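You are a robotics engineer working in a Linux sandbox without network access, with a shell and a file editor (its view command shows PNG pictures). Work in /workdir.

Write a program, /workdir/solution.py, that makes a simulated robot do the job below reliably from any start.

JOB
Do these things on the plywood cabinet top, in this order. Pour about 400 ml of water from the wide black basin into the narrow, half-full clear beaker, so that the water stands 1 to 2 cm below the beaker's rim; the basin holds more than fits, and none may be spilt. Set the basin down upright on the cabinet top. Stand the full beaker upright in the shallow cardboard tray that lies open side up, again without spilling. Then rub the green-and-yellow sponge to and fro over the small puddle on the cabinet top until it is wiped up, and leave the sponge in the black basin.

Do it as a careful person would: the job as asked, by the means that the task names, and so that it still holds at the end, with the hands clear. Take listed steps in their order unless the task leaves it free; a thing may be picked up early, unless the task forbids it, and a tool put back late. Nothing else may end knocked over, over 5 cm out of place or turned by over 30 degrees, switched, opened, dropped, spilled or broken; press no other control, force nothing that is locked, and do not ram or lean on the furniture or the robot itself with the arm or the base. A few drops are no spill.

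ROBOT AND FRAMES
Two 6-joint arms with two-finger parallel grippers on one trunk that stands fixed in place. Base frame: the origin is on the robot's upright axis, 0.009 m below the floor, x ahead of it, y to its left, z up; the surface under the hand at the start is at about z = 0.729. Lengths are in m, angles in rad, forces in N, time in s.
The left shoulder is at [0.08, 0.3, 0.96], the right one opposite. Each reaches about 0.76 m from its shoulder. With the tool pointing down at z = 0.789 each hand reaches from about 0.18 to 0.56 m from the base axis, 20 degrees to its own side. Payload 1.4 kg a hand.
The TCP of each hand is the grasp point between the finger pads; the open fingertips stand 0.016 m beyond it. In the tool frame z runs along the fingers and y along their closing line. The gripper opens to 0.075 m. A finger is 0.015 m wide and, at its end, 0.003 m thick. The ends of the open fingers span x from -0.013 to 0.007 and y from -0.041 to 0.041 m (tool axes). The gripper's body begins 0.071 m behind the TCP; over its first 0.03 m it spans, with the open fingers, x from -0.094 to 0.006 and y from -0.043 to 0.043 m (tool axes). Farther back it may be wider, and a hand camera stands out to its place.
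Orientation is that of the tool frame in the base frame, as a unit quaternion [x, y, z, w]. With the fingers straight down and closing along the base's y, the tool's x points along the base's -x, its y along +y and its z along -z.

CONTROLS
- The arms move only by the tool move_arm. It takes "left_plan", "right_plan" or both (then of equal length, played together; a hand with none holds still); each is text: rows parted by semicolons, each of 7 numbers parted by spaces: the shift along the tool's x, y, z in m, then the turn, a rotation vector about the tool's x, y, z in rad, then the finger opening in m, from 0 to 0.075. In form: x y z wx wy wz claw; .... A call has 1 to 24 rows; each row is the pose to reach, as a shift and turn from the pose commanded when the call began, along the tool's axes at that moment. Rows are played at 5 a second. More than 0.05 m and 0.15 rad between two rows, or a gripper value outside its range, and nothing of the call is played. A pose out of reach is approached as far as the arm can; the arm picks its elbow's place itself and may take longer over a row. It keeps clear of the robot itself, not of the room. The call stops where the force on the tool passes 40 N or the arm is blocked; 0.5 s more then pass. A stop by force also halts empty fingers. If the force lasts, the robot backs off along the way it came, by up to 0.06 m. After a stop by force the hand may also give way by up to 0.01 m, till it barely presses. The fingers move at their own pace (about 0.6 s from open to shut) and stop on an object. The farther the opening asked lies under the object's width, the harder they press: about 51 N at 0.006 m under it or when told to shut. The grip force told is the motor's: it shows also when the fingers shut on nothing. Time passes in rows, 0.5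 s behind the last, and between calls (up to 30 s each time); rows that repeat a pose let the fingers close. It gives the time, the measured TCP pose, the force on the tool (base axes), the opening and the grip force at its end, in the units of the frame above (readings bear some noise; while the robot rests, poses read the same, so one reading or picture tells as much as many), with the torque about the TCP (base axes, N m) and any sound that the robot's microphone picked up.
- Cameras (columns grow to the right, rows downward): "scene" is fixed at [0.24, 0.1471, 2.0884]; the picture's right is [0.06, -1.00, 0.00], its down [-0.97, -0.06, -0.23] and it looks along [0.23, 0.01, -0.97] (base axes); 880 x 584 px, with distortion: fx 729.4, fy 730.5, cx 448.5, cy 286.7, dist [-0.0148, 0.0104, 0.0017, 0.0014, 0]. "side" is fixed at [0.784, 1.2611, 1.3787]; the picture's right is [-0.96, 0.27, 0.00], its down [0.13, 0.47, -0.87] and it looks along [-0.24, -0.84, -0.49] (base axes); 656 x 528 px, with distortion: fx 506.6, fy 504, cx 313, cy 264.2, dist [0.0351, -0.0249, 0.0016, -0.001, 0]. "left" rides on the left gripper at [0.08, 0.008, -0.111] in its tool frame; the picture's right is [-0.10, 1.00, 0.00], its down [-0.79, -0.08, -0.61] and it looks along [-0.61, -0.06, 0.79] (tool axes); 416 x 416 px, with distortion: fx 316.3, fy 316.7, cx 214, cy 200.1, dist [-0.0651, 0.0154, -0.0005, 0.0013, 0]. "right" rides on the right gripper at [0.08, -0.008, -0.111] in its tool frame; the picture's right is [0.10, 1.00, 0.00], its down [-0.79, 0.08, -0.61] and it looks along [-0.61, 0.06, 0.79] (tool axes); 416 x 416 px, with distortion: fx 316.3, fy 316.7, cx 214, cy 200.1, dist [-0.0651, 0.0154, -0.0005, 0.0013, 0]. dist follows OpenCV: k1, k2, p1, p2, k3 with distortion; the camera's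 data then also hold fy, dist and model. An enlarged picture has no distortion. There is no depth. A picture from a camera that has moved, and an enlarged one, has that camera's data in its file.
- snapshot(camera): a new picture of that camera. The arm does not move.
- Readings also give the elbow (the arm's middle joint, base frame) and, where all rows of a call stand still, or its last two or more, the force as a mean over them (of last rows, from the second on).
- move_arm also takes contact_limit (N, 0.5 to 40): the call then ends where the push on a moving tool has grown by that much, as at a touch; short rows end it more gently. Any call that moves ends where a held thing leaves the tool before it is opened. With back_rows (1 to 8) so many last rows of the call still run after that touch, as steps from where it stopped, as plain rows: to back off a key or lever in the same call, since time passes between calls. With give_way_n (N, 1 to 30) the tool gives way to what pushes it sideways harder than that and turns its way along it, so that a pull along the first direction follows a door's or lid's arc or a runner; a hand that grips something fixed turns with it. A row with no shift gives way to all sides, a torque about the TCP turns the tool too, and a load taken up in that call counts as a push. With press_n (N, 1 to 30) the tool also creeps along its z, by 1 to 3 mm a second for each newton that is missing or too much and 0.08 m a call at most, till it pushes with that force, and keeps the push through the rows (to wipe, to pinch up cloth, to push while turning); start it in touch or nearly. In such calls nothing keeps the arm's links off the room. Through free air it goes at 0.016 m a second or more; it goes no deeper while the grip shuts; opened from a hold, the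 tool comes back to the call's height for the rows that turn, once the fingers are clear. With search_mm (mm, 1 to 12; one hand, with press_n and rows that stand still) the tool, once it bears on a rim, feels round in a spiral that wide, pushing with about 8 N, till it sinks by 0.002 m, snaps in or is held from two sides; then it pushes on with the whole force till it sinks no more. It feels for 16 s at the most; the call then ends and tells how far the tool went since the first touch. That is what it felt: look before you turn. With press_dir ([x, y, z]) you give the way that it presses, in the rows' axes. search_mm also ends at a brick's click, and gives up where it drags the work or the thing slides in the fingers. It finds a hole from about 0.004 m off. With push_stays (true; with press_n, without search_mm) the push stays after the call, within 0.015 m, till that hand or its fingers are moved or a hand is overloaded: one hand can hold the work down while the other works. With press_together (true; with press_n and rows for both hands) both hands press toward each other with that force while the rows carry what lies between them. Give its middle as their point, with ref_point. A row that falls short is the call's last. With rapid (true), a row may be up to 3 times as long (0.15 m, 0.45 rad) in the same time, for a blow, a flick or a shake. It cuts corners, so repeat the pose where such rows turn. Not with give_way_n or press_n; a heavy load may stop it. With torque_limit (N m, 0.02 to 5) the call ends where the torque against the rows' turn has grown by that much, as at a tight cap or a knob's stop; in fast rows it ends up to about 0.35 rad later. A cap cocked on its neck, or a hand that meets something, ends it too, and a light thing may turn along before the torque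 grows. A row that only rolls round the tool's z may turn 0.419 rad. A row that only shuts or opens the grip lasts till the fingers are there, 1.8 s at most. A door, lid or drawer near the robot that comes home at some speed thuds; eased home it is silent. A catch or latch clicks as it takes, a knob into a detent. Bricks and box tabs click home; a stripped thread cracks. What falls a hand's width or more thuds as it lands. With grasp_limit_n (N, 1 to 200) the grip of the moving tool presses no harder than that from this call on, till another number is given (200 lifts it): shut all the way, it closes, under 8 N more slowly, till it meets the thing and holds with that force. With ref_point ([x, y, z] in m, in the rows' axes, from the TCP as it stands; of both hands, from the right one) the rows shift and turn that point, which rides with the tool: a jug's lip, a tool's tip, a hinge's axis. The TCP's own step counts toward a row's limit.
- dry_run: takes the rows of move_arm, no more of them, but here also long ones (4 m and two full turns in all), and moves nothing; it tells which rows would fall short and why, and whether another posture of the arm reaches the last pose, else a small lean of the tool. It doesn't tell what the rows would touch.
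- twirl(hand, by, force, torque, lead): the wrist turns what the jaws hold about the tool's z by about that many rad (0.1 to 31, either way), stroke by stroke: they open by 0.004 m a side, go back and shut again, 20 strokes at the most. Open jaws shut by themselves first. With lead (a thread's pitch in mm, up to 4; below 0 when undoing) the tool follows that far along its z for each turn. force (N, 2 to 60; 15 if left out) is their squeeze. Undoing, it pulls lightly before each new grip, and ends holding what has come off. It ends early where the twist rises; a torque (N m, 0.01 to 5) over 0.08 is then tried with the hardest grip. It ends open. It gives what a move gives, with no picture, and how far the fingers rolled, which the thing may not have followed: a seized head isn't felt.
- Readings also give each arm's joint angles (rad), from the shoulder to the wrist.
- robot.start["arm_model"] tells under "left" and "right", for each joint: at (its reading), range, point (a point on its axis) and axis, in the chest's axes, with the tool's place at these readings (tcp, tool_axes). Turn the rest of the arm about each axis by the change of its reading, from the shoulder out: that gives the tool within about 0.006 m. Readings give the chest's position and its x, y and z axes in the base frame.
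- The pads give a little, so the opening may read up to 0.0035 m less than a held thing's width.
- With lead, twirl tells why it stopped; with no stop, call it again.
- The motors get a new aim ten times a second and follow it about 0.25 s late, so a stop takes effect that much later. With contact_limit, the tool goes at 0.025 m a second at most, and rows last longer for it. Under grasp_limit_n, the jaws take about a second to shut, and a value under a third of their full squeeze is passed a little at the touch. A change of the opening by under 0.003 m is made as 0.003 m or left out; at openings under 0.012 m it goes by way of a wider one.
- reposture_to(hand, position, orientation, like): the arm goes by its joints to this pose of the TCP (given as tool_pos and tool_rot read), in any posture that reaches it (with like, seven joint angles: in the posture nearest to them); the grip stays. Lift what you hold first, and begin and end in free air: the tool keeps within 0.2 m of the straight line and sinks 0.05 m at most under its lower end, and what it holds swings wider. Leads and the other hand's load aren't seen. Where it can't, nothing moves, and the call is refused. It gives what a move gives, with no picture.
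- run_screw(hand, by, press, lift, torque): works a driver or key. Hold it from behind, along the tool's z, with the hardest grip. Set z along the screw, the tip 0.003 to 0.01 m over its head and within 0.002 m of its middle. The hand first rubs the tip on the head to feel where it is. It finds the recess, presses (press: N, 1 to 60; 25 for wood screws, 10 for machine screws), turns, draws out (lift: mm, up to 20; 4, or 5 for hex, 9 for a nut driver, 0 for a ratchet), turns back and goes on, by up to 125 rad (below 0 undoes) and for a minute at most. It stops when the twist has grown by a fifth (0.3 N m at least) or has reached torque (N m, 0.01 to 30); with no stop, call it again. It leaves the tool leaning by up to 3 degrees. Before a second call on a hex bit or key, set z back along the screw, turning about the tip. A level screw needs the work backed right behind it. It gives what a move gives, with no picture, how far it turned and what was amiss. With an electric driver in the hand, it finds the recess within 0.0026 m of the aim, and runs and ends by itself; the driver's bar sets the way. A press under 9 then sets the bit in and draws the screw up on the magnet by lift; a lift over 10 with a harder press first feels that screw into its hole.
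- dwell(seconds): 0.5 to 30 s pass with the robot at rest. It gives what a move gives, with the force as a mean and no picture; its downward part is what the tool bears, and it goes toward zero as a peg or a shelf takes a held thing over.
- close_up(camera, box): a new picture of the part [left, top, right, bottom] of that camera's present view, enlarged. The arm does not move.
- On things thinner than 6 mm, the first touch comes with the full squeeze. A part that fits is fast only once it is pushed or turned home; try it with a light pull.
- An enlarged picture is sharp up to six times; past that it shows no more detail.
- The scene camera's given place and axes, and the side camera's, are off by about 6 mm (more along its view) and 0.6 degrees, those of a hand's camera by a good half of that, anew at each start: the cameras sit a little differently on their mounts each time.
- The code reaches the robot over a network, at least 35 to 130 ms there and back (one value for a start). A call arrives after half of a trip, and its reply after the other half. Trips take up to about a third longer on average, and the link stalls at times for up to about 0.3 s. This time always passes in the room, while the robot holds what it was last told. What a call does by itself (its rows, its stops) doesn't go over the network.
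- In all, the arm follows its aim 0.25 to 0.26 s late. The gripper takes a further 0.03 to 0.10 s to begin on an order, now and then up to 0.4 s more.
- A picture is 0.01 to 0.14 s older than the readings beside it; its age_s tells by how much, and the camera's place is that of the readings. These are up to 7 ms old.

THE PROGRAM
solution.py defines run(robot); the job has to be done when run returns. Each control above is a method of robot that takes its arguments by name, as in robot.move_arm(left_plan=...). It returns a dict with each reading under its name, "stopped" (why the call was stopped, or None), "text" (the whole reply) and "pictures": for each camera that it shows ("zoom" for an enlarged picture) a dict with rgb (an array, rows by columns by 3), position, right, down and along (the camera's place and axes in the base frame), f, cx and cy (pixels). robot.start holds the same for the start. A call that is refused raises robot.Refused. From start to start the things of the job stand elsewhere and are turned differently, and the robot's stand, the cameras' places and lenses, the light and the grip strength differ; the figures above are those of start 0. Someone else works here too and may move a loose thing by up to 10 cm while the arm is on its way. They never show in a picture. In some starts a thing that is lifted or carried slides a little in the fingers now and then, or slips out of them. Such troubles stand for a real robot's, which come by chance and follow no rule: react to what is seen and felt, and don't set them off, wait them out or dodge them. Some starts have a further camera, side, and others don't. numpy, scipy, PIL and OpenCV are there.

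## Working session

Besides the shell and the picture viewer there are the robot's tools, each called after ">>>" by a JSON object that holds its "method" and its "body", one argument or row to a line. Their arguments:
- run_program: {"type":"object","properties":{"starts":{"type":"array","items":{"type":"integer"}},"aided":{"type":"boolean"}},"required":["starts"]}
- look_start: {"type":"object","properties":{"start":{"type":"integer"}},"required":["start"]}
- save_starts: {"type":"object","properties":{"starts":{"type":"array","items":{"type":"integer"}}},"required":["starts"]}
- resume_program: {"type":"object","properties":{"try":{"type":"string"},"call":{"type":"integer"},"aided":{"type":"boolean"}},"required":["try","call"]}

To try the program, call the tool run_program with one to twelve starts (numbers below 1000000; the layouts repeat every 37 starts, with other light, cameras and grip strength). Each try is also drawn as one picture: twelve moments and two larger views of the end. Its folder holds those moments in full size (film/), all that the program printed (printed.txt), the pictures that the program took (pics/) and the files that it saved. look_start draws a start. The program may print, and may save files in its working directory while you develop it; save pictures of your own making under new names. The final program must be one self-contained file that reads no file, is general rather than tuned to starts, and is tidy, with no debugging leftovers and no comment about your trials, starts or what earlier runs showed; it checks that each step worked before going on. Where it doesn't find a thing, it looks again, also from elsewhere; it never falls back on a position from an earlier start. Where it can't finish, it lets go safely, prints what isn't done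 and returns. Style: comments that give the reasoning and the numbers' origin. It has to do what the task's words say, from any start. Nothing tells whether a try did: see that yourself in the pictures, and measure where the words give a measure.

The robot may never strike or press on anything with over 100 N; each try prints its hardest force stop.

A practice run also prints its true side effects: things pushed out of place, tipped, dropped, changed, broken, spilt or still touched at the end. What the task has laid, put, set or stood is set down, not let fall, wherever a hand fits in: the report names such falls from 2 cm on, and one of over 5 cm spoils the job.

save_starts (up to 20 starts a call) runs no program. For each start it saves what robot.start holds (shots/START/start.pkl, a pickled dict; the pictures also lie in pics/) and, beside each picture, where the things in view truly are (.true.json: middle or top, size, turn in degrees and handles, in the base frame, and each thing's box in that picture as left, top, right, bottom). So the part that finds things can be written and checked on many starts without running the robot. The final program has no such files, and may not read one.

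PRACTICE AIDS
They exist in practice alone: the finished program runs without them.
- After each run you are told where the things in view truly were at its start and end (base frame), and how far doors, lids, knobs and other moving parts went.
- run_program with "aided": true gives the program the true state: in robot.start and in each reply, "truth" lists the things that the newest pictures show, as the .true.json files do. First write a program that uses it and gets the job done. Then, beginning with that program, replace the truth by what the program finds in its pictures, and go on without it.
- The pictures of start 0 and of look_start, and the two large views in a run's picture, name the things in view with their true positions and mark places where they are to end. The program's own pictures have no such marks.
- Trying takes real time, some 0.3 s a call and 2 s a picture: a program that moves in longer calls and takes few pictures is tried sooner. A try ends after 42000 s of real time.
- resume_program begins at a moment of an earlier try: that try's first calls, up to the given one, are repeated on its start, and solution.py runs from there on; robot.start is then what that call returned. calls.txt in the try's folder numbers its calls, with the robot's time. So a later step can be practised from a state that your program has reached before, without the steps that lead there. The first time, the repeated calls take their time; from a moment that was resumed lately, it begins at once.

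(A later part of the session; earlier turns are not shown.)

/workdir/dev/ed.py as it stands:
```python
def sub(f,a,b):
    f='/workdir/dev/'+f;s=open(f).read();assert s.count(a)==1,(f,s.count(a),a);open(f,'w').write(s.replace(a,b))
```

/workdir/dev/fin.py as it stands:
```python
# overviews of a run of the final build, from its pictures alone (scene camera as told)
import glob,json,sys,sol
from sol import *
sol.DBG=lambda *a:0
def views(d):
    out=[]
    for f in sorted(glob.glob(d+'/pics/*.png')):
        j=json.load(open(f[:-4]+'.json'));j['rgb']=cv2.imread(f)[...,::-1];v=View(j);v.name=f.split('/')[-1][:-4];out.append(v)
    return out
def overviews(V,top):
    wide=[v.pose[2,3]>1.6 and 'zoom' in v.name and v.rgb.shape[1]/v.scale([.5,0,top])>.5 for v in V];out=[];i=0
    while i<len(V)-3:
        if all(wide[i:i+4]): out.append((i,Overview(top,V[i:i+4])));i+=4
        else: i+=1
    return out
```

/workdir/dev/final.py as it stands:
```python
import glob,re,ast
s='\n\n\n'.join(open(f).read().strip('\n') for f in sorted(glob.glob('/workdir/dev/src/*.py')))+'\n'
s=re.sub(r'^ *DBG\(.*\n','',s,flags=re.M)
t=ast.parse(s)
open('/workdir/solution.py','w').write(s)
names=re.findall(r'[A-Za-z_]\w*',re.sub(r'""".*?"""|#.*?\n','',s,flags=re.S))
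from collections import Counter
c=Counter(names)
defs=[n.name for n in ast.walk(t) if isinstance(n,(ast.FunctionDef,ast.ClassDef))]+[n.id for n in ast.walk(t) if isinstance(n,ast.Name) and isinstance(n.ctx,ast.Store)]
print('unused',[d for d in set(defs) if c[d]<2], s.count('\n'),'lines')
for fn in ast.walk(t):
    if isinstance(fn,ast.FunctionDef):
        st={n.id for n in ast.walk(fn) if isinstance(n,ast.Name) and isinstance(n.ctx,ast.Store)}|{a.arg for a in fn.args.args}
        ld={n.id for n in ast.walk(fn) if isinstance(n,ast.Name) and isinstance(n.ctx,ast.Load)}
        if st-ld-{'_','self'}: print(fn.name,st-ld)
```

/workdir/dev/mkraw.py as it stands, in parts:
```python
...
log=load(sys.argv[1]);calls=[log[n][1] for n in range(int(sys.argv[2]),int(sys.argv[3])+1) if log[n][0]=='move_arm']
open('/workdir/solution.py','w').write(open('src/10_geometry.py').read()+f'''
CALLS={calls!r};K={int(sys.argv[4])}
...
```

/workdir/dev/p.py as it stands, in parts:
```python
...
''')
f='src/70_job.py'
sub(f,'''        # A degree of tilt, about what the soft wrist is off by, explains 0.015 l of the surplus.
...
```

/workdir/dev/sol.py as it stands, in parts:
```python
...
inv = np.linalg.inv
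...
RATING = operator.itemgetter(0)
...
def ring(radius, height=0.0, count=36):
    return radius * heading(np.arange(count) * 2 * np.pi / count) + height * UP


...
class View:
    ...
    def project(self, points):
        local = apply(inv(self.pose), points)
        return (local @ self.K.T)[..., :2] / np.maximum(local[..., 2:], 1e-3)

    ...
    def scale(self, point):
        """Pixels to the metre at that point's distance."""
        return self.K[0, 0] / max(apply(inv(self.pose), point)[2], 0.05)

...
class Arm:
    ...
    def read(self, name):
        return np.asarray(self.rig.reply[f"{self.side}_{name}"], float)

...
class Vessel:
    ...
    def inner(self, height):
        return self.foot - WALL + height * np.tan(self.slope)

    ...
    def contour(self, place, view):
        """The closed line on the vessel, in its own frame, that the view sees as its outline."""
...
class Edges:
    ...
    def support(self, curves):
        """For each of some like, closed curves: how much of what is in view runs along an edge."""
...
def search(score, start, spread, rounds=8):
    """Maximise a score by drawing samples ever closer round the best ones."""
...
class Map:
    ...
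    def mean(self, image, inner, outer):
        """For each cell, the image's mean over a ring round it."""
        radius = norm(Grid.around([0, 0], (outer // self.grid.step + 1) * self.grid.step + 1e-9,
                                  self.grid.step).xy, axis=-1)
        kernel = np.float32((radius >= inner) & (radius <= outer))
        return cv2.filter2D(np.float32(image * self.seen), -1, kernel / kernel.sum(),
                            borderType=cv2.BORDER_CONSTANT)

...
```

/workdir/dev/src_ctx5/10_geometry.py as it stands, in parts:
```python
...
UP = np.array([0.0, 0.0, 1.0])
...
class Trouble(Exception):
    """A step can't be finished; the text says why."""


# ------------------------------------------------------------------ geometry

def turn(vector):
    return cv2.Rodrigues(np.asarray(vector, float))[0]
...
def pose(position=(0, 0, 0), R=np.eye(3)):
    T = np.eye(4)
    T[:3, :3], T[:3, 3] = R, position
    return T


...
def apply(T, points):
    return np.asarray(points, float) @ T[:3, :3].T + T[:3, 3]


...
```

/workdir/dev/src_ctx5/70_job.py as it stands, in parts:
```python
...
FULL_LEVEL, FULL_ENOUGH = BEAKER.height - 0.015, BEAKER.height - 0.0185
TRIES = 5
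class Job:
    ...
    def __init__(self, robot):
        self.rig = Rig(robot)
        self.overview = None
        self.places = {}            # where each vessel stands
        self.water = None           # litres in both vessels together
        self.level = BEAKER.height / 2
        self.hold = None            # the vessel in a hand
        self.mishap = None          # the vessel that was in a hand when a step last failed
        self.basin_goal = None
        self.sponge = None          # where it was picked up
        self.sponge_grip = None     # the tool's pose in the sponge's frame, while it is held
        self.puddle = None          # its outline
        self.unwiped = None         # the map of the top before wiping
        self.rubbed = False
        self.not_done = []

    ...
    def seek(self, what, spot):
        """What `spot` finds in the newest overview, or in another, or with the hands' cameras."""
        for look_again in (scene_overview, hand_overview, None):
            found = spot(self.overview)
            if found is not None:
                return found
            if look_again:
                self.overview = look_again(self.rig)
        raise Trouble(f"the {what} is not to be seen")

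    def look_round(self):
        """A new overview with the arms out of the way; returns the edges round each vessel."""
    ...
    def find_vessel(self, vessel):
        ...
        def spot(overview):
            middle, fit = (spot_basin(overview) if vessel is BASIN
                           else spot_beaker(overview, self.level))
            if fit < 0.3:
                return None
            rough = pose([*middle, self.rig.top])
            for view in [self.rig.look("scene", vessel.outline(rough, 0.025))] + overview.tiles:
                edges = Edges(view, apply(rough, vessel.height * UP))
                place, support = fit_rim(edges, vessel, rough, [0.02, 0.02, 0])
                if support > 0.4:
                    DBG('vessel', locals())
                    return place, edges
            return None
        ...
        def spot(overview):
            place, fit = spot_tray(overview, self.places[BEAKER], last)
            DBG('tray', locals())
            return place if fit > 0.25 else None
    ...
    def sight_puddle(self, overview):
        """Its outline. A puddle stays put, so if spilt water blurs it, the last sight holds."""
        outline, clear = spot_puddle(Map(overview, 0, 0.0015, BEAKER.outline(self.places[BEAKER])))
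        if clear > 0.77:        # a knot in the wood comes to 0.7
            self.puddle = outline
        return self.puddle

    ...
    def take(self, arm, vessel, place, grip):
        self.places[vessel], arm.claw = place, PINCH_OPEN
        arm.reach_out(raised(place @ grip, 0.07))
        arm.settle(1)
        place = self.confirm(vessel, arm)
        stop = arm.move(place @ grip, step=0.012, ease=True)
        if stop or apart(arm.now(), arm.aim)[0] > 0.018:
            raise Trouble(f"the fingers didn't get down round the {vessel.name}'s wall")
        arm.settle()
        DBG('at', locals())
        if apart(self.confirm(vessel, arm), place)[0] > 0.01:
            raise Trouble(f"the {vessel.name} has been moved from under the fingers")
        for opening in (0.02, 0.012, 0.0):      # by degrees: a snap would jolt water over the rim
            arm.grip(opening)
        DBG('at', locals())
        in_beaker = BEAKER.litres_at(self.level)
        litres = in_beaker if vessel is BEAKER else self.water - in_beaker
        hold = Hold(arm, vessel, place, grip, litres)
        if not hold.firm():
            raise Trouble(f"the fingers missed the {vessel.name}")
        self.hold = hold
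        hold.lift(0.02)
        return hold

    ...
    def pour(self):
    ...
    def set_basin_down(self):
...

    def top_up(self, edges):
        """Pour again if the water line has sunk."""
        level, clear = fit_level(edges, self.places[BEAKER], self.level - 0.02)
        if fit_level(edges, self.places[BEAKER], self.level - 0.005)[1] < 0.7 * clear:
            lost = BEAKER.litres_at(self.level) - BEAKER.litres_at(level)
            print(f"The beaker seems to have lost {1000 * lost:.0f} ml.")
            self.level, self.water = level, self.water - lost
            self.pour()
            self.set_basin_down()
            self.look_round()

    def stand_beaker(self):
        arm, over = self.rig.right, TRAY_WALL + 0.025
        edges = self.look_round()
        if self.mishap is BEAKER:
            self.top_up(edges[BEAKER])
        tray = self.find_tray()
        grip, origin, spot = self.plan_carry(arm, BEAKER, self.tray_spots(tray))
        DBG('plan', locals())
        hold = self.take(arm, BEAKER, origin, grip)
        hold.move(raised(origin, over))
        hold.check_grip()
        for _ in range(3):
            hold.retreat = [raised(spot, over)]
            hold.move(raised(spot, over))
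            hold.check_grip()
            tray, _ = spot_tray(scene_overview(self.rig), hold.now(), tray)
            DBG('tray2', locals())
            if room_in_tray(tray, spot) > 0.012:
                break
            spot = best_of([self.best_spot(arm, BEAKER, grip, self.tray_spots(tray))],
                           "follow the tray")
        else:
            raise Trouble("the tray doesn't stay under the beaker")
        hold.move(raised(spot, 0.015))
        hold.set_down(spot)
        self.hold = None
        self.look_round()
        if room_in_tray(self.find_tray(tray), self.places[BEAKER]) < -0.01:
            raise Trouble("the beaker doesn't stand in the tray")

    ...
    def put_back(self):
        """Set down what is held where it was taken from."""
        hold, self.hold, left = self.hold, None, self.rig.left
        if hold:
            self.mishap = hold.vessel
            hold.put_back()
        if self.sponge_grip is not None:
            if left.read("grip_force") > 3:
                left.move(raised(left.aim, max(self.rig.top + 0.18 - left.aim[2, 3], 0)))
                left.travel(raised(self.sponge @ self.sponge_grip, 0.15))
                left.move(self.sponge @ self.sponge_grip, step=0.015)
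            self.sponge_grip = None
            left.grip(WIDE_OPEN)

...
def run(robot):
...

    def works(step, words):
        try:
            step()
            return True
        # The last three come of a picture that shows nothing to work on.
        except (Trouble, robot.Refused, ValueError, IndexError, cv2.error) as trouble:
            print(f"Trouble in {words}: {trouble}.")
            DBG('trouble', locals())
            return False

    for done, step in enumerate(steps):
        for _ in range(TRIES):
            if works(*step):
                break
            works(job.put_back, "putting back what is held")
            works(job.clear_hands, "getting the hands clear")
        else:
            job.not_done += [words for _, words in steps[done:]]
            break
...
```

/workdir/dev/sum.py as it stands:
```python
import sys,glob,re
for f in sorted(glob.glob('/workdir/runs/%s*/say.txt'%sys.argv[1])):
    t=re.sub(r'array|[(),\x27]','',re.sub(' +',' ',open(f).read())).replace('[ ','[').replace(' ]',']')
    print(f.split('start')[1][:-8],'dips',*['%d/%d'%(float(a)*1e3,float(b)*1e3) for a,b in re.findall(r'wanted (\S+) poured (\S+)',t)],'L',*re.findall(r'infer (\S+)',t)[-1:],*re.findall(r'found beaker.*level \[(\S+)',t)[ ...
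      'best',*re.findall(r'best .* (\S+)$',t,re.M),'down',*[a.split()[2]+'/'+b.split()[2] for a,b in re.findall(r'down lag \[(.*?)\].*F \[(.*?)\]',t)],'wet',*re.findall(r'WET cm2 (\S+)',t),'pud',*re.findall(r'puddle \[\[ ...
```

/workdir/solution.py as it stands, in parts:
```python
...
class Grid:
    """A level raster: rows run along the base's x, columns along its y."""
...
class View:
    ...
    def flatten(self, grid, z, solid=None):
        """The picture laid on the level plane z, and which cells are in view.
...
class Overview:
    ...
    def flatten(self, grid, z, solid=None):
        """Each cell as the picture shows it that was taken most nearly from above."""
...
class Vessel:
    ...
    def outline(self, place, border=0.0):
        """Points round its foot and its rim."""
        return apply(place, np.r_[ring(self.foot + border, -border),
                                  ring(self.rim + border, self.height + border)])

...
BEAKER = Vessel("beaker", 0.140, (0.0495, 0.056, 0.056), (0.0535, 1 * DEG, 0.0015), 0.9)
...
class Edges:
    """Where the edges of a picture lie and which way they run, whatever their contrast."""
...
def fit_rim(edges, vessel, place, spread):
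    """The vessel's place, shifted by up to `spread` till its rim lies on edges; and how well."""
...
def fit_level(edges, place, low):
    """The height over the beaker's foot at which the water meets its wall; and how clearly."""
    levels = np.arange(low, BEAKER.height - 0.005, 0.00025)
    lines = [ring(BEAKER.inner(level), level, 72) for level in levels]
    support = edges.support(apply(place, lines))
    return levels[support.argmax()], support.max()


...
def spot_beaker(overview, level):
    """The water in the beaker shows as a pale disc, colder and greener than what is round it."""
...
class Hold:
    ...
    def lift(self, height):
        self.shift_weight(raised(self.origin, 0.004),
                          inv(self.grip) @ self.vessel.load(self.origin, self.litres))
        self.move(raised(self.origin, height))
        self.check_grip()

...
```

View /tmp/v.png

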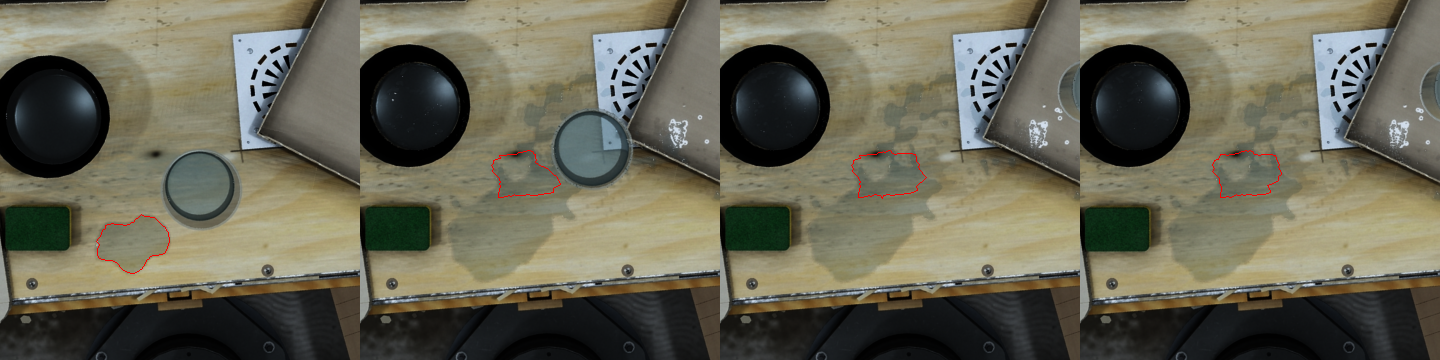

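```bash
cd /workdir/dev; python3 - <<'E'
from ed import sub
sub('src/10_geometry.py','''    """A step can't be finished; the text says why."""
''','''    """A step can't be finished; the text says why."""


class DeadEnd(Trouble):
    """A trouble that taking the step again wouldn't mend."""
''')
f='src/70_job.py'
sub(f,'''        self.mishap = None          # the vessel that was in a hand when a step last failed
''','''        self.mishap = None          # the vessel that was in a hand when a step last failed
        self.shaken = None          # the same, till it has been seen standing again
''')
sub(f,'''        self.puddle = None          # its outline
''','''        self.puddle = None          # its outline
        self.clear_enough = 0.77    # for an outline to be the puddle's; a knot's comes to 0.7
''')
sub(f,'''        raise Trouble(f"the {what} is not to be seen")''','''        raise DeadEnd(f"the {what} is not to be seen")''')
sub(f,'''            return None
        return self.seek(vessel.name, spot)
''','''            return None

        if vessel is self.shaken:       # nothing hides it from above, so searching is no use
            if spot(self.overview) is None:
                raise DeadEnd(f"the {vessel.name} hasn't come to stand upright")
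            self.shaken = None
        return self.seek(vessel.name, spot)
''')
sub(f,'''        """Its outline. A puddle stays put, so if spilt water blurs it, the last sight holds."""
''','''        """Its outline. A puddle stays put, so the clearest sight holds; of like ones, the last."""
''')
sub(f,'''        if clear > 0.77:        # a knot in the wood comes to 0.7
            self.puddle = outline
''','''        if clear > self.clear_enough:
            self.puddle, self.clear_enough = outline, max(clear - 0.05, self.clear_enough)
''')
sub(f,'''            self.mishap = hold.vessel
''','''            self.mishap = self.shaken = hold.vessel
''')
sub(f,'''    def works(step, words):
        try:
            step()
            return True
''','''    def attempt(step, words):
        """Returns what went wrong, or None."""
        try:
            step()
            return None
''')
sub(f,'''            return False

    for done, step in enumerate(steps):
        for _ in range(TRIES):
            if works(*step):
                break
            works(job.put_back, "putting back what is held")
            works(job.clear_hands, "getting the hands clear")
        else:
            job.not_done''','''            return trouble

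    def get_done(step, words):
        for _ in range(TRIES):
            trouble = attempt(step, words)
            if trouble is None:
                return True
            attempt(job.put_back, "putting back what is held")
            attempt(job.clear_hands, "getting the hands clear")
            if isinstance(trouble, DeadEnd):
                break
        return False

    for done, step in enumerate(steps):
        if not get_done(*step):
            job.not_done''')
E
./mk.sh; python3 - <<'E'
from fin import *
# would the beaker count as standing in the first look after each slip?
for d,top,k in (('027_start470',.725,3),('027_start429',.714,3),('026_start58',.717,3),('020_start27',.727,3),('020_start24',.715,3)):
    V=views('../runs/'+d);i,ov=overviews(V,top)[k];m,c=spot_beaker(ov,.125);r=pose([*m,top])
    print(d,V[i].name,round(float(c),2),[round(float(fit_rim(Edges(v,apply(r,.14*UP)),BEAKER,r,[.02,.02,0])[1]),2) for v in [V[i+5]]+ov.tiles])
E
python3 final.py; grep -n '.\{101,\}' ../solution.py; tail -42 ../solution.py
```

```text
027_start470 155_zoom 0.71 [0.37, 0.49, 0.0, 0.52, 0.0]
027_start429 162_zoom 0.81 [0.41, 0.41, 0.53, 0.41, 0.54]
026_start58 163_zoom 0.85 [0.61, 0.5, 0.0, 0.5, 0.0]
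020_start27 163_zoom 0.75 [0.52, 0.48, 0.0, 0.5, 0.0]
020_start24 161_zoom 0.84 [0.63, 0.53, 0.0, 0.52, 0.0]
unused ['run'] 1733 lines
            arm.grip(max(arm.claw, PINCH_OPEN))
            arm.move(raised(arm.aim, max(self.rig.top + 0.18 - arm.aim[2, 3], 0)), step=0.02)
        self.rig.park()


def run(robot):
    job = Job(robot)
    steps = [(job.calibrate, "measuring the arms and cameras"),
             (job.pour, "pouring the water"),
             (job.set_basin_down, "setting the basin down"),
             (job.stand_beaker, "standing the beaker in the tray"),
             (job.wipe, "wiping up the puddle"),
             (job.stow_sponge, "leaving the sponge in the basin")]

    def attempt(step, words):
        """Returns what went wrong, or None."""
        try:
            step()
            return None
        # The last three come of a picture that shows nothing to work on.
        except (Trouble, robot.Refused, ValueError, IndexError, cv2.error) as trouble:
            print(f"Trouble in {words}: {trouble}.")
            return trouble

    def get_done(step, words):
        for _ in range(TRIES):
            trouble = attempt(step, words)
            if trouble is None:
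                return True
            attempt(job.put_back, "putting back what is held")
            attempt(job.clear_hands, "getting the hands clear")
            if isinstance(trouble, DeadEnd):
                break
        return False

    for done, step in enumerate(steps):
        if not get_done(*step):
            job.not_done += [words for _, words in steps[done:]]
            break
    if not 0.01 <= BEAKER.height - job.level <= 0.02:
        job.not_done.append("bringing the water to 1 to 2 cm below the rim")
    print(f"Not done: {', '.join(job.not_done)}." if job.not_done else "All steps are done.")
```

```bash
cd /workdir/dev; python3 - <<'E'
from ed import sub
f='src/70_job.py'
sub(f,'''        self.mishap = None          # the vessel that was in a hand when a step last failed
        self.shaken = None          # the same, till it has been seen standing again
''','''        self.mishap = None          # the vessel in a hand when a step failed, till the next grip
''')
sub(f,'''            return None

        if vessel is self.shaken:       # nothing hides it from above, so searching is no use
            if spot(self.overview) is None:
                raise DeadEnd(f"the {vessel.name} hasn't come to stand upright")
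            self.shaken = None
        return self.seek(vessel.name, spot)
''','''            return None
        return self.seek(vessel.name, spot)
''')
sub(f,'''        """What `spot` finds in the newest overview, or in another, or with the hands' cameras."""
        for look_again in (scene_overview, hand_overview, None):
''','''        """What `spot` finds in the newest overview, or in another, or with the hands' cameras.

        What no longer shows right after a vessel has fallen is knocked over or drenched, and
        sweeping the hands over it would mend nothing.
        """
        looks = [scene_overview] if self.mishap else [scene_overview, hand_overview]
        for look_again in looks + [None]:
''')
sub(f,'''        self.hold = hold
        hold.lift(0.02)''','''        self.hold, self.mishap = hold, None
        hold.lift(0.02)''')
sub(f,'''    def top_up(self, edges):
        """Pour again if the water line has sunk."""
''','''    def note_loss(self, edges):
        """See whether the beaker's water line has sunk."""
''')
sub(f,'''            self.level, self.water = level, self.water - lost
            self.pour()
            self.set_basin_down()
            self.look_round()
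''','''            self.level, self.water = level, self.water - lost
''')
sub(f,'''            self.top_up(edges[BEAKER])
''','''            self.note_loss(edges[BEAKER])
        if self.level < FULL_ENOUGH:
            self.pour()
            self.set_basin_down()
            self.look_round()
''')
E
./mk.sh; python3 final.py; grep -n '.\{101,\}' ../solution.py
cat > chk.py <<'E'
# chk.py RUN : for each try of the final build, the top before and at the end, and the beaker's last level picture
from fin import *
import re,os
rows=[]
for d in sorted(glob.glob(f'../runs/{sys.argv[1]}_*'),key=lambda d:int(d.split('start')[1])):
    s=d.split('start')[1]
    if s in sys.argv[2:]: continue
    V=views(d);O=overviews(V,.72);a,z=O[1][1],O[-1][1];b=spot_beaker(a,.07)[0]
    g=Grid(b+[-.17,-.36],b+[.28,.32],.002)
    ims=[np.uint8(255*(o.flatten(g,.72)[0]/255)**2)[::-1,::-1,::-1] for o in (a,z)]
    # last picture of the beaker by the watching hand
    L=[i for i in range(O[1][0],O[2][0]) if V[i].pose[2,3]<1.6 and V[i-1].pose[2,3]<1.6];v=V[L[-1]]
    place=pose([*b,.72]);e=Edges(v,apply(place,.14*UP),.003);place,_=fit_rim(e,BEAKER,place,[.04,.04,.025]);e=Edges(v,apply(place,.14*UP))
    place,sup=fit_rim(e,BEAKER,place,[.012,.012,.012]);lv,c=fit_level(e,place,.1)
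    print(s,'below rim %.1f mm'%(140-lv*1e3),round(float(sup),2),round(float(c),2))
    im=cv2.resize(v.rgb[...,::-1],(ims[0].shape[0],)*2,interpolation=cv2.INTER_AREA)
    row=np.hstack(ims+[im]);cv2.putText(row,s,(4,20),0,.7,(0,0,255),2);rows.append(cv2.resize(row,(905,225)))
rows+=[rows[0]*0]*(len(rows)%2)
cv2.imwrite('/tmp/v.png',np.vstack([np.hstack(rows[i:i+2]) for i in range(0,len(rows),2)]))
E
python3 chk.py 027 429 470
```

```text
unused ['run'] 1733 lines
101 below rim 6.2 mm 0.49 0.32
142 below rim 20.0 mm 0.51 0.21
183 below rim 5.2 mm 0.51 0.31
224 below rim 26.5 mm 0.56 0.36
265 below rim 14.5 mm 0.48 0.45
306 below rim 15.7 mm 0.56 0.59
347 below rim 13.7 mm 0.57 0.56
388 below rim 17.2 mm 0.73 0.62
```

View /tmp/v.png

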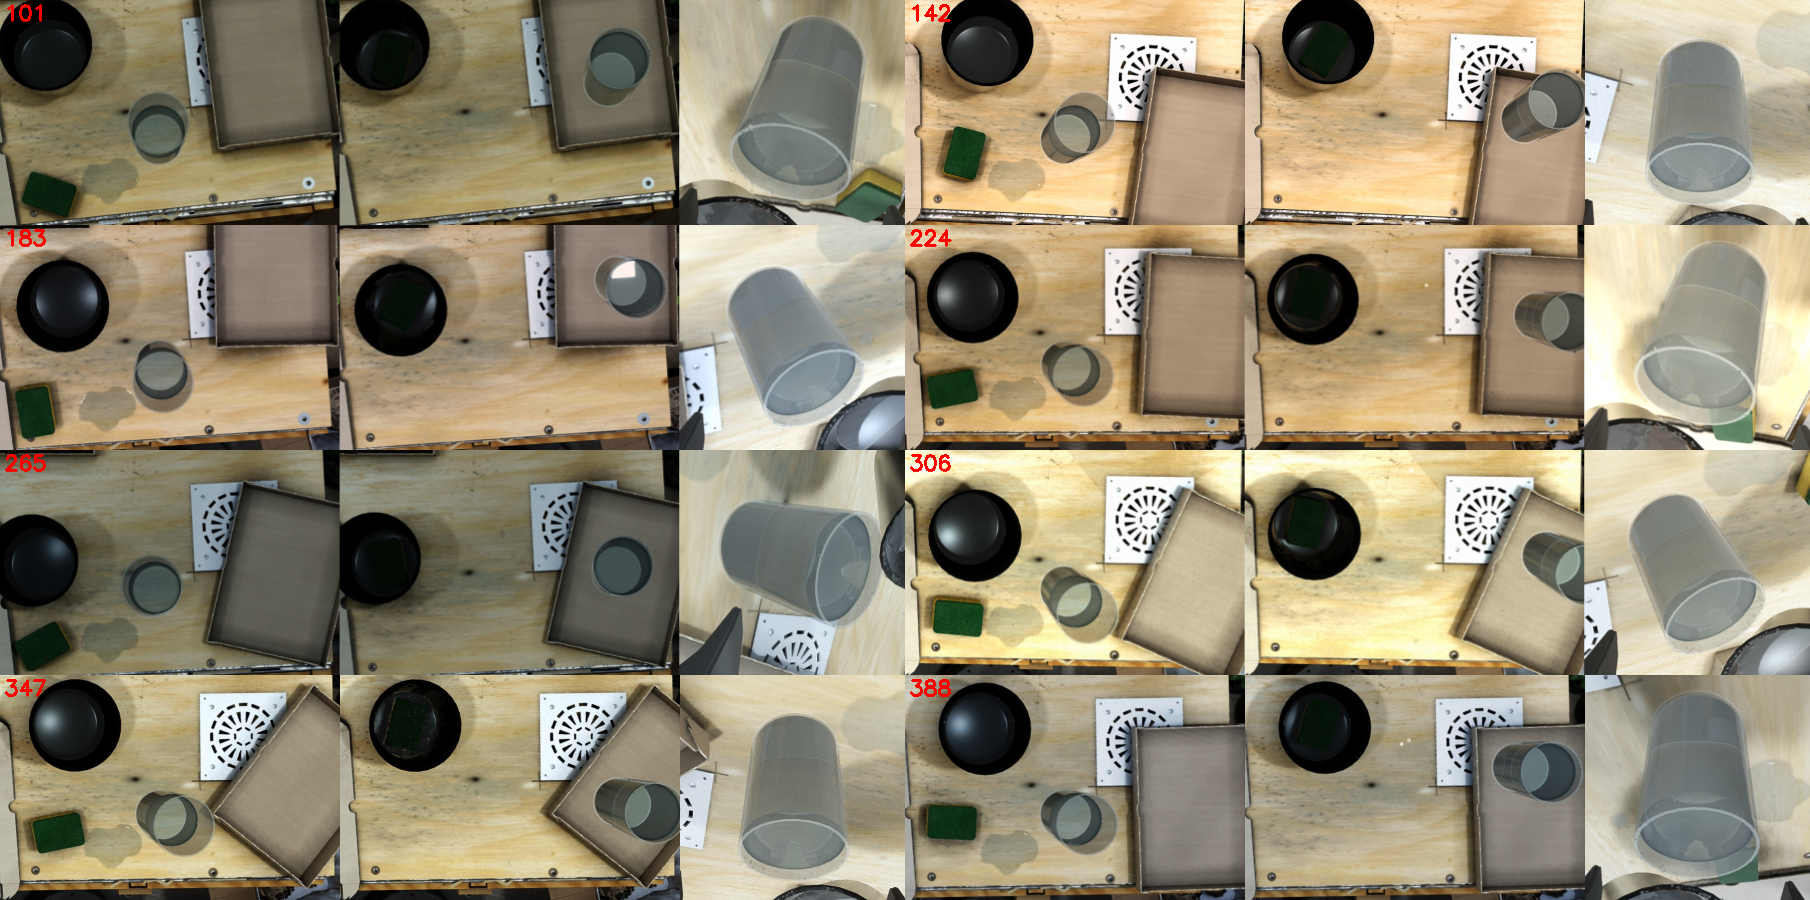

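```bash
cd /workdir/dev; python3 - <<'E'
t=open('chk.py').read()
a=t.index("    place=pose([*b,.72])");b=t.index("    row=np.hstack")
t=t[:a]+'''    place=pose([*b,.72]);piv=pose(.1*UP);best=[]
    def moved(ch):
        T=np.tile(np.eye(4),(len(ch),1,1));T[:,:3,:3]=Rotation.from_rotvec(np.c_[ch[:,:2],0*ch[:,0]]).as_matrix();T[:,:3,3]=ch[:,2:];return place@piv@T@inv(piv)
    def score(ch):
        T=moved(ch).transpose(0,2,1);return np.mean([e.support(l@T[:,:3,:3]+T[:,3:,:3]) for l in lines],0)
    for first in (.005,.003,.002):
      ch=np.zeros(5)
      for size,reach in ((first,1),(.0015,.4),(.0007,.2)):
        P=moved(ch[None])[0];e=Edges(v,apply(P,.14*UP),size);lines=[BEAKER.contour(P,v)]*2+[ring(r,.14,72) for r in (.056,.053)]
        ch,sup=search(score,ch,reach*np.array([.1,.1,.035,.035,.035]),16)
      best.append((sup,moved(ch[None])[0]))
    place,sup=fit_rim(e,BEAKER,max(best,key=RATING)[1],[.004]*3);lv,c=fit_level(e,place,.1)
    print(s,'below rim %.1f mm'%(140-lv*1e3),round(float(sup),2),round(float(c),2))
    im=v.rgb[...,::-1].copy()
    for h,col in ((.13,(0,0,255)),(.12,(255,0,0))):
        for p in v.project(apply(place,ring(BEAKER.inner(h),h,24))): cv2.circle(im,tuple(np.int32(p*16).tolist()),24,col,-1,cv2.LINE_AA,4)
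    m=v.project(apply(place,.13*UP));r=int(.068*v.scale(apply(place,.13*UP)))
    im=cv2.resize(cv2.getRectSubPix(im,(2*r,2*r),m.tolist()),(ims[0].shape[0],)*2,interpolation=cv2.INTER_AREA)
'''+t[b:]
open('chk.py','w').write(t)
E
python3 chk.py 027 429 470; python3 -c "
import cv2,numpy as np
a=cv2.imread('/tmp/v.png');cv2.imwrite('/tmp/v.png',np.hstack([a[i*225:i*225+225,j*905+680:j*905+905] for i in range(4) for j in (0,1)]))"
```

```text
101 below rim 5.2 mm 0.58 0.36
142 below rim 14.7 mm 0.61 0.27
183 below rim 5.2 mm 0.62 0.36
224 below rim 18.5 mm 0.74 0.67
265 below rim 14.5 mm 0.6 0.27
306 below rim 15.0 mm 0.6 0.31
347 below rim 12.5 mm 0.6 0.33
388 below rim 5.2 mm 0.58 0.36
```

View /tmp/v.png

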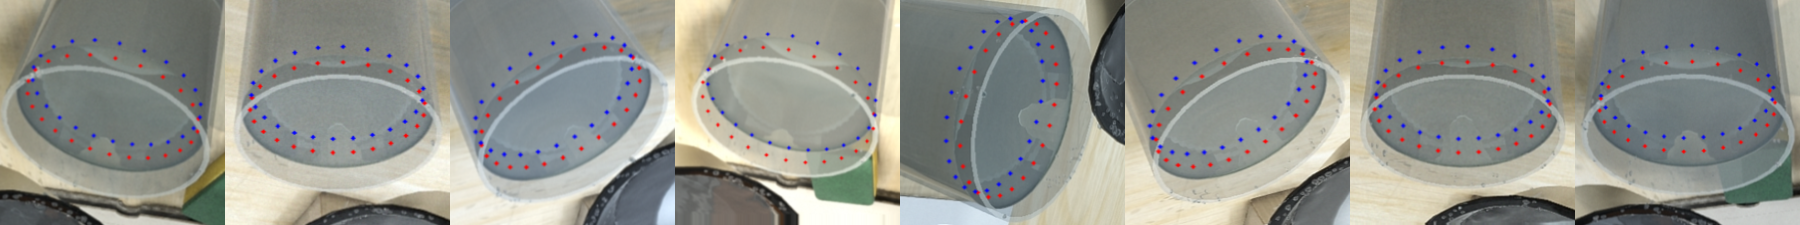

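```bash
cd /workdir/dev; python3 - <<'E'
t=open('chk.py').read()
a=t.index("    place=pose([*b,.72])");b=t.index("    print(s,'below")
t=t[:a]+'''    place=pose([*b,.72]);piv=pose(.135*UP);best=[]
    def moved(ch):
        T=np.tile(np.eye(4),(len(ch),1,1));T[:,:3,:3]=Rotation.from_rotvec(np.c_[ch[:,:2],0*ch[:,0]]).as_matrix();T[:,:3,3]=ch[:,2:5];return place@piv@T@inv(piv)
    def score(ch):
        T=moved(ch).transpose(0,2,1);w=ring(.0523,.12,72)+ch[:,5,None,None]*UP
        return np.mean([e.support(l@T[:,:3,:3]+T[:,3:,:3]) for l in [w,ring(.056,.14,72),ring(.053,.14,72)]],0)
    E={z:Edges(v,apply(place,.14*UP),z) for z in (.004,.003,.002,.0012,.0007)}
    for first,z0 in itertools.product((.004,.003,.002),(-.012,0,.012)):
      ch=np.array([0,0,0,0,z0,0])
      for size,reach in ((first,1),(.0012,.5),(.0007,.25)):
        e=E[size];ch,sup=search(score,ch,reach*np.array([.08,.08,.025,.025,.02,.015]),16)
      if ch[5]<.016: best.append((sup,moved(ch[None])[0]))
    place,sup=fit_rim(e,BEAKER,max(best,key=RATING)[1],[.002]*3);lv,c=fit_level(e,place,.1)
'''+t[b:]
open('chk.py','w').write(t)
E
python3 chk.py 027 429 470; python3 -c "
import cv2,numpy as np
a=cv2.imread('/tmp/v.png');cv2.imwrite('/tmp/v.png',np.hstack([a[i*225:i*225+225,j*905+680:j*905+905] for i in range(4) for j in (0,1)]))"
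```

```text
Traceback (most recent call last):
  File "/workdir/dev/chk.py", line 25, in <module>
    place,sup=fit_rim(e,BEAKER,max(best,key=RATING)[1],[.002]*3);lv,c=fit_level(e,place,.1)
                               ~~~^^^^^^^^^^^^^^^^^
ValueError: max() iterable argument is empty
Traceback (most recent call last):
  File "<string>", line 3, in <module>
    a=cv2.imread('/tmp/v.png');cv2.imwrite('/tmp/v.png',np.hstack([a[i*225:i*225+225,j*905+680:j*905+905] for i in range(4) for j in (0,1)]))
                                                        ~~~~~~~~~^^^^^^^^^^^^^^^^^^^^^^^^^^^^^^^^^^^^^^^^^^^^^^^^^^^^^^^^^^^^^^^^^^^^^^^^^^^
ValueError: all the input array dimensions except for the concatenation axis must match exactly, but along dimension 0, the array at index 0 has size 225 and the array at index 2 has size 0
```

View /tmp/v.png

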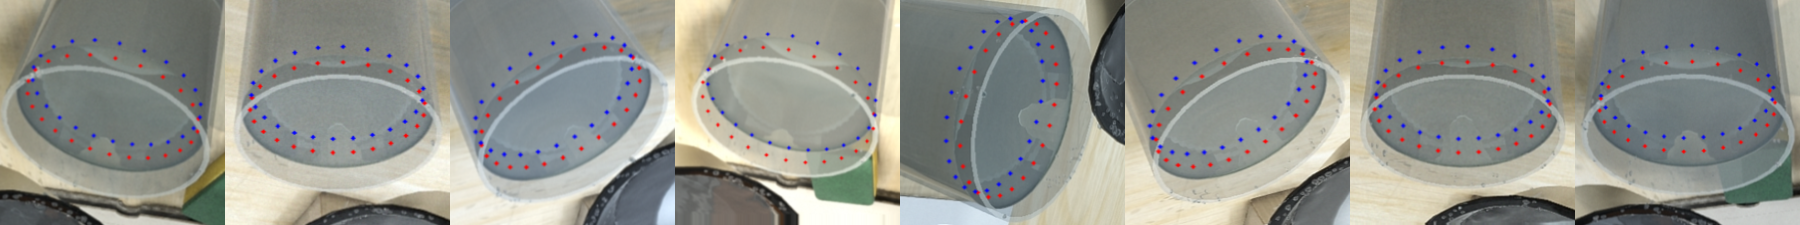

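```bash
cd /workdir/dev; python3 - <<'E'
from ed import sub
sub('chk.py',"ring(.053,.14,72)]],0)","ring(.053,.14,72)]],0)-(ch[:,5]>.013)-.05*(ch[:,:2]**2).sum(1)/.07**2")
sub('chk.py',"[w,ring(.056","[w,w,ring(.056")
sub('src/70_job.py','''    if not 0.01 <= BEAKER.height - job.level <= 0.02:
        job.not_done.append("bringing the water to 1 to 2 cm below the rim")
    print(f"Not done: {', '.join(job.not_done)}." if job.not_done else "All steps are done.")''','''    below_rim = BEAKER.height - job.level
    if not 0.01 <= below_rim <= 0.02:
        job.not_done.append("bringing the water to 1 to 2 cm below the rim")
    if job.not_done:
        print(f"Not done: {', '.join(job.not_done)}.")
    else:
        print(f"All steps are done; the water stands {1000 * below_rim:.0f} mm below the rim.")''')
E
./mk.sh; python3 final.py; python3 chk.py 027 429 470 && python3 -c "
import cv2,numpy as np
a=cv2.imread('/tmp/v.png');cv2.imwrite('/tmp/v.png',np.hstack([a[i*225:i*225+225,j*905+680:j*905+905] for i in range(4) for j in (0,1)]))"
```

```text
unused ['run'] 1737 lines
101 below rim 16.5 mm 0.75 0.68
142 below rim 14.2 mm 0.74 0.79
183 below rim 13.7 mm 0.72 0.81
224 below rim 18.2 mm 0.74 0.68
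265 below rim 14.0 mm 0.67 0.78
306 below rim 15.0 mm 0.72 0.8
347 below rim 12.5 mm 0.73 0.78
388 below rim 17.7 mm 0.77 0.69
```

View /tmp/v.png

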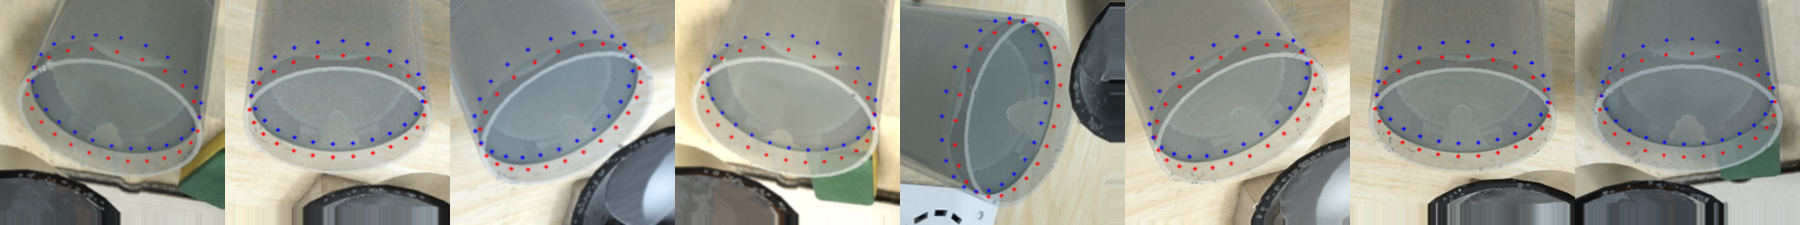

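```bash
cd /workdir/dev; python3 sum.py 02 | sed -E 's/ best.*//' | tr '\n' ';'; cp ../solution.py final_v2.py; grep -c DBG ../solution.py
```

```text
1 dips 259/245 173/173 L 125.0 124.8;22 dips 260/229 187/176 L 123.8 126.;24 dips 257/248 164/151 L 123.5 123.5;25 dips 259/235 183/183 L 125.0 126.;26 dips 260/239 179/174 L 124.5 125.5;27 dips 255/246 166/162 L 124.5 114.;28 dips 254/262 146/163 L 127.0 126.5;6 dips 260/268 152/154 L 125.3 125.5;9 dips 252/219 187/178 L 124.0 124.;29 dips 259/237 181/200 L 127.3 128.3;30 dips 262/262 160/164 L 125.5 124.3;31 dips 255/229 183/179 L 124.5 125.8;27 dips 255/244 166/158 L 124.0 124.5;32 dips 259/196 222/228 L 125.8 125.;33 dips 255/176 236/260 L 127.8 128.3;34 dips 259/256 162/173 L 126.3 127.;36 dips 262/266 154/150 L 124.5 125.5;33 dips 253/199 210/205 L 124.5 124.8;42 dips 255/156 160/214 43/45 L 125.3 125.5;53 dips 257/237 177/190 L 126.5 127.5;58 dips 255/200 212/184 L 121.8 105.3;58 dips 255/149 163/138 123/125 L 125.3 123.8;0
```

>>> {"method": "run_program", "body": {
  "starts": [511,552]
}}

```text
start 511: the program ran to its end; ended at 258 s after 196 calls; force stops 0; side effects: none; picture: runs/028_start511/film.png
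truly, at the start (base frame, m): black plastic basin middle [0.597, 0.242, 0.774], turned 38.0 degrees; milky plastic beaker middle [0.481, 0.037, 0.791], turned -83.0 degrees; plywood cabinet top top [0.65, 0.318, 0.721], turned -83.0 degrees; hollow top [0.611, -0.237, 0.724], turned 7.0 degrees; sponge middle [0.351, 0.227, 0.737]; left side wall middle [0.446, 0.344, 0.732], turned to -8.5 degrees (shut 90.0, open 0.0); left side wall middle [0.447, 0.344, 0.726], turned to -0.0 degrees (shut 90.0, open 0.0); left side wall middle [0.446, 0.34, 0.724], turned to -0.0 degrees (shut 90.0, open 0.0); left side wall middle [0.495, -0.252, 0.741], turned to 82.4 degrees (shut 90.0, open 0.0); near left corner tab middle [0.282, 0.318, 0.731], turned to 0.0 degrees (shut 92.0, open 0.0); flat tray blank middle [0.424, 0.47, 0.729], turned 100.0 degrees; near end wall middle [0.257, 0.442, 0.732], turned to -8.5 degrees (shut 90.0, open 0.0); near end wall middle [0.257, 0.439, 0.726], turned to 0.0 degrees (shut 90.0, open 0.0); near end wall middle [0.258, 0.44, 0.724], turned to 0.0 degrees (shut 90.0, open 0.0); near end wall middle [0.255, 0.443, 0.722], turned to 0.0 degrees (shut 90.0, open 0.0); far left corner tab middle [0.605, 0.375, 0.741], turned to -46.0 degrees (shut 92.0, open 0.0)
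truly, at the end (base frame, m): black plastic basin middle [0.598, 0.243, 0.774], turned 37.0 degrees; milky plastic beaker middle [0.615, -0.233, 0.795], turned -119.0 degrees; plywood cabinet top top [0.65, 0.318, 0.721], turned -83.0 degrees; hollow top [0.611, -0.237, 0.724], turned 7.0 degrees; sponge middle [0.602, 0.253, 0.741]; near right corner tab middle [0.239, 0.566, 0.731], turned to 0.0 degrees (shut 92.0, open 0.0); near right corner tab middle [0.238, 0.564, 0.726], turned to -0.0 degrees (shut 92.0, open 0.0); near end wall middle [0.257, 0.442, 0.732], turned to -8.5 degrees (shut 90.0, open 0.0); near right corner tab middle [0.238, 0.568, 0.722], turned to 0.0 degrees (shut 92.0, open 0.0); near end wall middle [0.257, 0.439, 0.726], turned to 0.0 degrees (shut 90.0, open 0.0); near end wall middle [0.258, 0.44, 0.724], turned to 0.0 degrees (shut 90.0, open 0.0); near end wall middle [0.255, 0.443, 0.722], turned to 0.0 degrees (shut 90.0, open 0.0); near left corner tab middle [0.223, 0.65, 0.741], turned to 0.0 degrees (shut 92.0, open 0.0); near left corner tab middle [0.223, 0.645, 0.737], turned to -0.0 degrees (shut 92.0, open 0.0); near left corner tab middle [0.213, 0.657, 0.735], turned to -0.0 degrees (shut 92.0, open 0.0); near left corner tab middle [0.212, 0.653, 0.731], turned to 0.0 degrees (shut 92.0, open 0.0)
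truly, parts that move: left side wall turns from 90 (shut) to 0 (open) degrees: -8.5 at the start, -8.5 to -8.5 on the way, -8.5 at the end; left side wall turns from 90 (shut) to 0 (open) degrees: -0 at the start, -0 to -0 on the way, -0 at the end; left side wall turns from 90 (shut) to 0 (open) degrees: -0 at the start, -0 to -0 on the way, -0 at the end; left side wall turns from 90 (shut) to 0 (open) degrees: 82.4 at the start, 82.4 to 82.4 on the way, 82.4 at the end; near left corner tab turns from 92 (shut) to 0 (open) degrees: 0 at the start, 0 to 89.2 on the way, 0 at the end; near end wall turns from 90 (shut) to 0 (open) degrees: -8.5 at the start, -8.5 to -8.5 on the way, -8.5 at the end; near end wall turns from 90 (shut) to 0 (open) degrees: 0 at the start, 0 to 0 on the way, 0 at the end; near end wall turns from 90 (shut) to 0 (open) degrees: 0 at the start, 0 to 0 on the way, 0 at the end
All steps are done; the water stands 14 mm below the rim.

start 552: the program ran to its end; ended at 274 s after 198 calls; force stops 0; side effects: none; picture: runs/028_start552/film.png
truly, at the start (base frame, m): black plastic basin middle [0.679, 0.102, 0.766], turned -3.0 degrees; milky plastic beaker middle [0.483, -0.089, 0.783], turned 148.0 degrees; plywood cabinet top top [0.699, 0.143, 0.713], turned -97.0 degrees; hollow top [0.572, -0.399, 0.716], turned -63.0 degrees; sponge middle [0.385, 0.157, 0.729]; near left corner tab middle [0.382, -0.382, 0.732], turned to 89.2 degrees (shut 92.0, open 0.0); near end wall middle [0.345, 0.355, 0.723], turned to -8.5 degrees (shut 90.0, open 0.0); near end wall middle [0.345, 0.352, 0.718], turned to 0.0 degrees (shut 90.0, open 0.0); near left corner tab middle [0.34, 0.229, 0.723], turned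 to 0.0 degrees (shut 92.0, open 0.0); near end wall middle [0.345, 0.353, 0.716], turned to 0.0 degrees (shut 90.0, open 0.0); near end wall middle [0.343, 0.356, 0.714], turned to 0.0 degrees (shut 90.0, open 0.0); near left corner tab middle [0.341, 0.226, 0.718], turned to -0.0 degrees (shut 92.0, open 0.0); near left corner tab middle [0.339, 0.227, 0.716], turned to -0.0 degrees (shut 92.0, open 0.0); left side wall middle [0.519, -0.296, 0.734], turned to 82.4 degrees (shut 90.0, open 0.0); near left corner tab middle [0.337, 0.231, 0.714], turned to 0.0 degrees (shut 92.0, open 0.0); flat tray blank middle [0.514, 0.344, 0.72], turned 86.0 degrees
truly, at the end (base frame, m): black plastic basin middle [0.677, 0.106, 0.766], turned -4.0 degrees; milky plastic beaker middle [0.57, -0.403, 0.786], turned 109.0 degrees; plywood cabinet top top [0.699, 0.143, 0.713], turned -97.0 degrees; sponge middle [0.684, 0.103, 0.733]; near left corner tab middle [0.36, 0.565, 0.733], turned to 0.0 degrees (shut 92.0, open 0.0); near left corner tab middle [0.359, 0.561, 0.729], turned to -0.0 degrees (shut 92.0, open 0.0); near left corner tab middle [0.352, 0.574, 0.727], turned to -0.0 degrees (shut 92.0, open 0.0); near right corner tab middle [0.356, 0.48, 0.723], turned to 0.0 degrees (shut 92.0, open 0.0); near right corner tab middle [0.354, 0.478, 0.718], turned to -0.0 degrees (shut 92.0, open 0.0); near right corner tab middle [0.355, 0.482, 0.714], turned to 0.0 degrees (shut 92.0, open 0.0); near end wall middle [0.431, -0.472, 0.731], turned to 89.2 degrees (shut 90.0, open 0.0); near end wall middle [0.345, 0.355, 0.723], turned to -8.5 degrees (shut 90.0, open 0.0); near end wall middle [0.345, 0.352, 0.718], turned to 0.0 degrees (shut 90.0, open 0.0); near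 end wall middle [0.343, 0.356, 0.714], turned to 0.0 degrees (shut 90.0, open 0.0); near end wall middle [0.345, 0.353, 0.716], turned to 0.0 degrees (shut 90.0, open 0.0); near end wall middle [0.371, 0.69, 0.729], turned to -0.0 degrees (shut 90.0, open 0.0)
truly, parts that move: near left corner tab turns from 92 (shut) to 0 (open) degrees: 89.2 at the start, 89.2 to 89.2 on the way, 89.2 at the end; near end wall turns from 90 (shut) to 0 (open) degrees: -8.5 at the start, -8.5 to -8.5 on the way, -8.5 at the end; near end wall turns from 90 (shut) to 0 (open) degrees: 0 at the start, 0 to 0 on the way, 0 at the end; near left corner tab turns from 92 (shut) to 0 (open) degrees: 0 at the start, 0 to 0 on the way, 0 at the end; near end wall turns from 90 (shut) to 0 (open) degrees: 0 at the start, 0 to 0 on the way, 0 at the end; near end wall turns from 90 (shut) to 0 (open) degrees: 0 at the start, 0 to 0 on the way, 0 at the end; near left corner tab turns from 92 (shut) to 0 (open) degrees: -0 at the start, -0 to -0 on the way, -0 at the end; near left corner tab turns from 92 (shut) to 0 (open) degrees: -0 at the start, -0 to -0 on the way, -0 at the end
All steps are done; the water stands 12 mm below the rim.
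```

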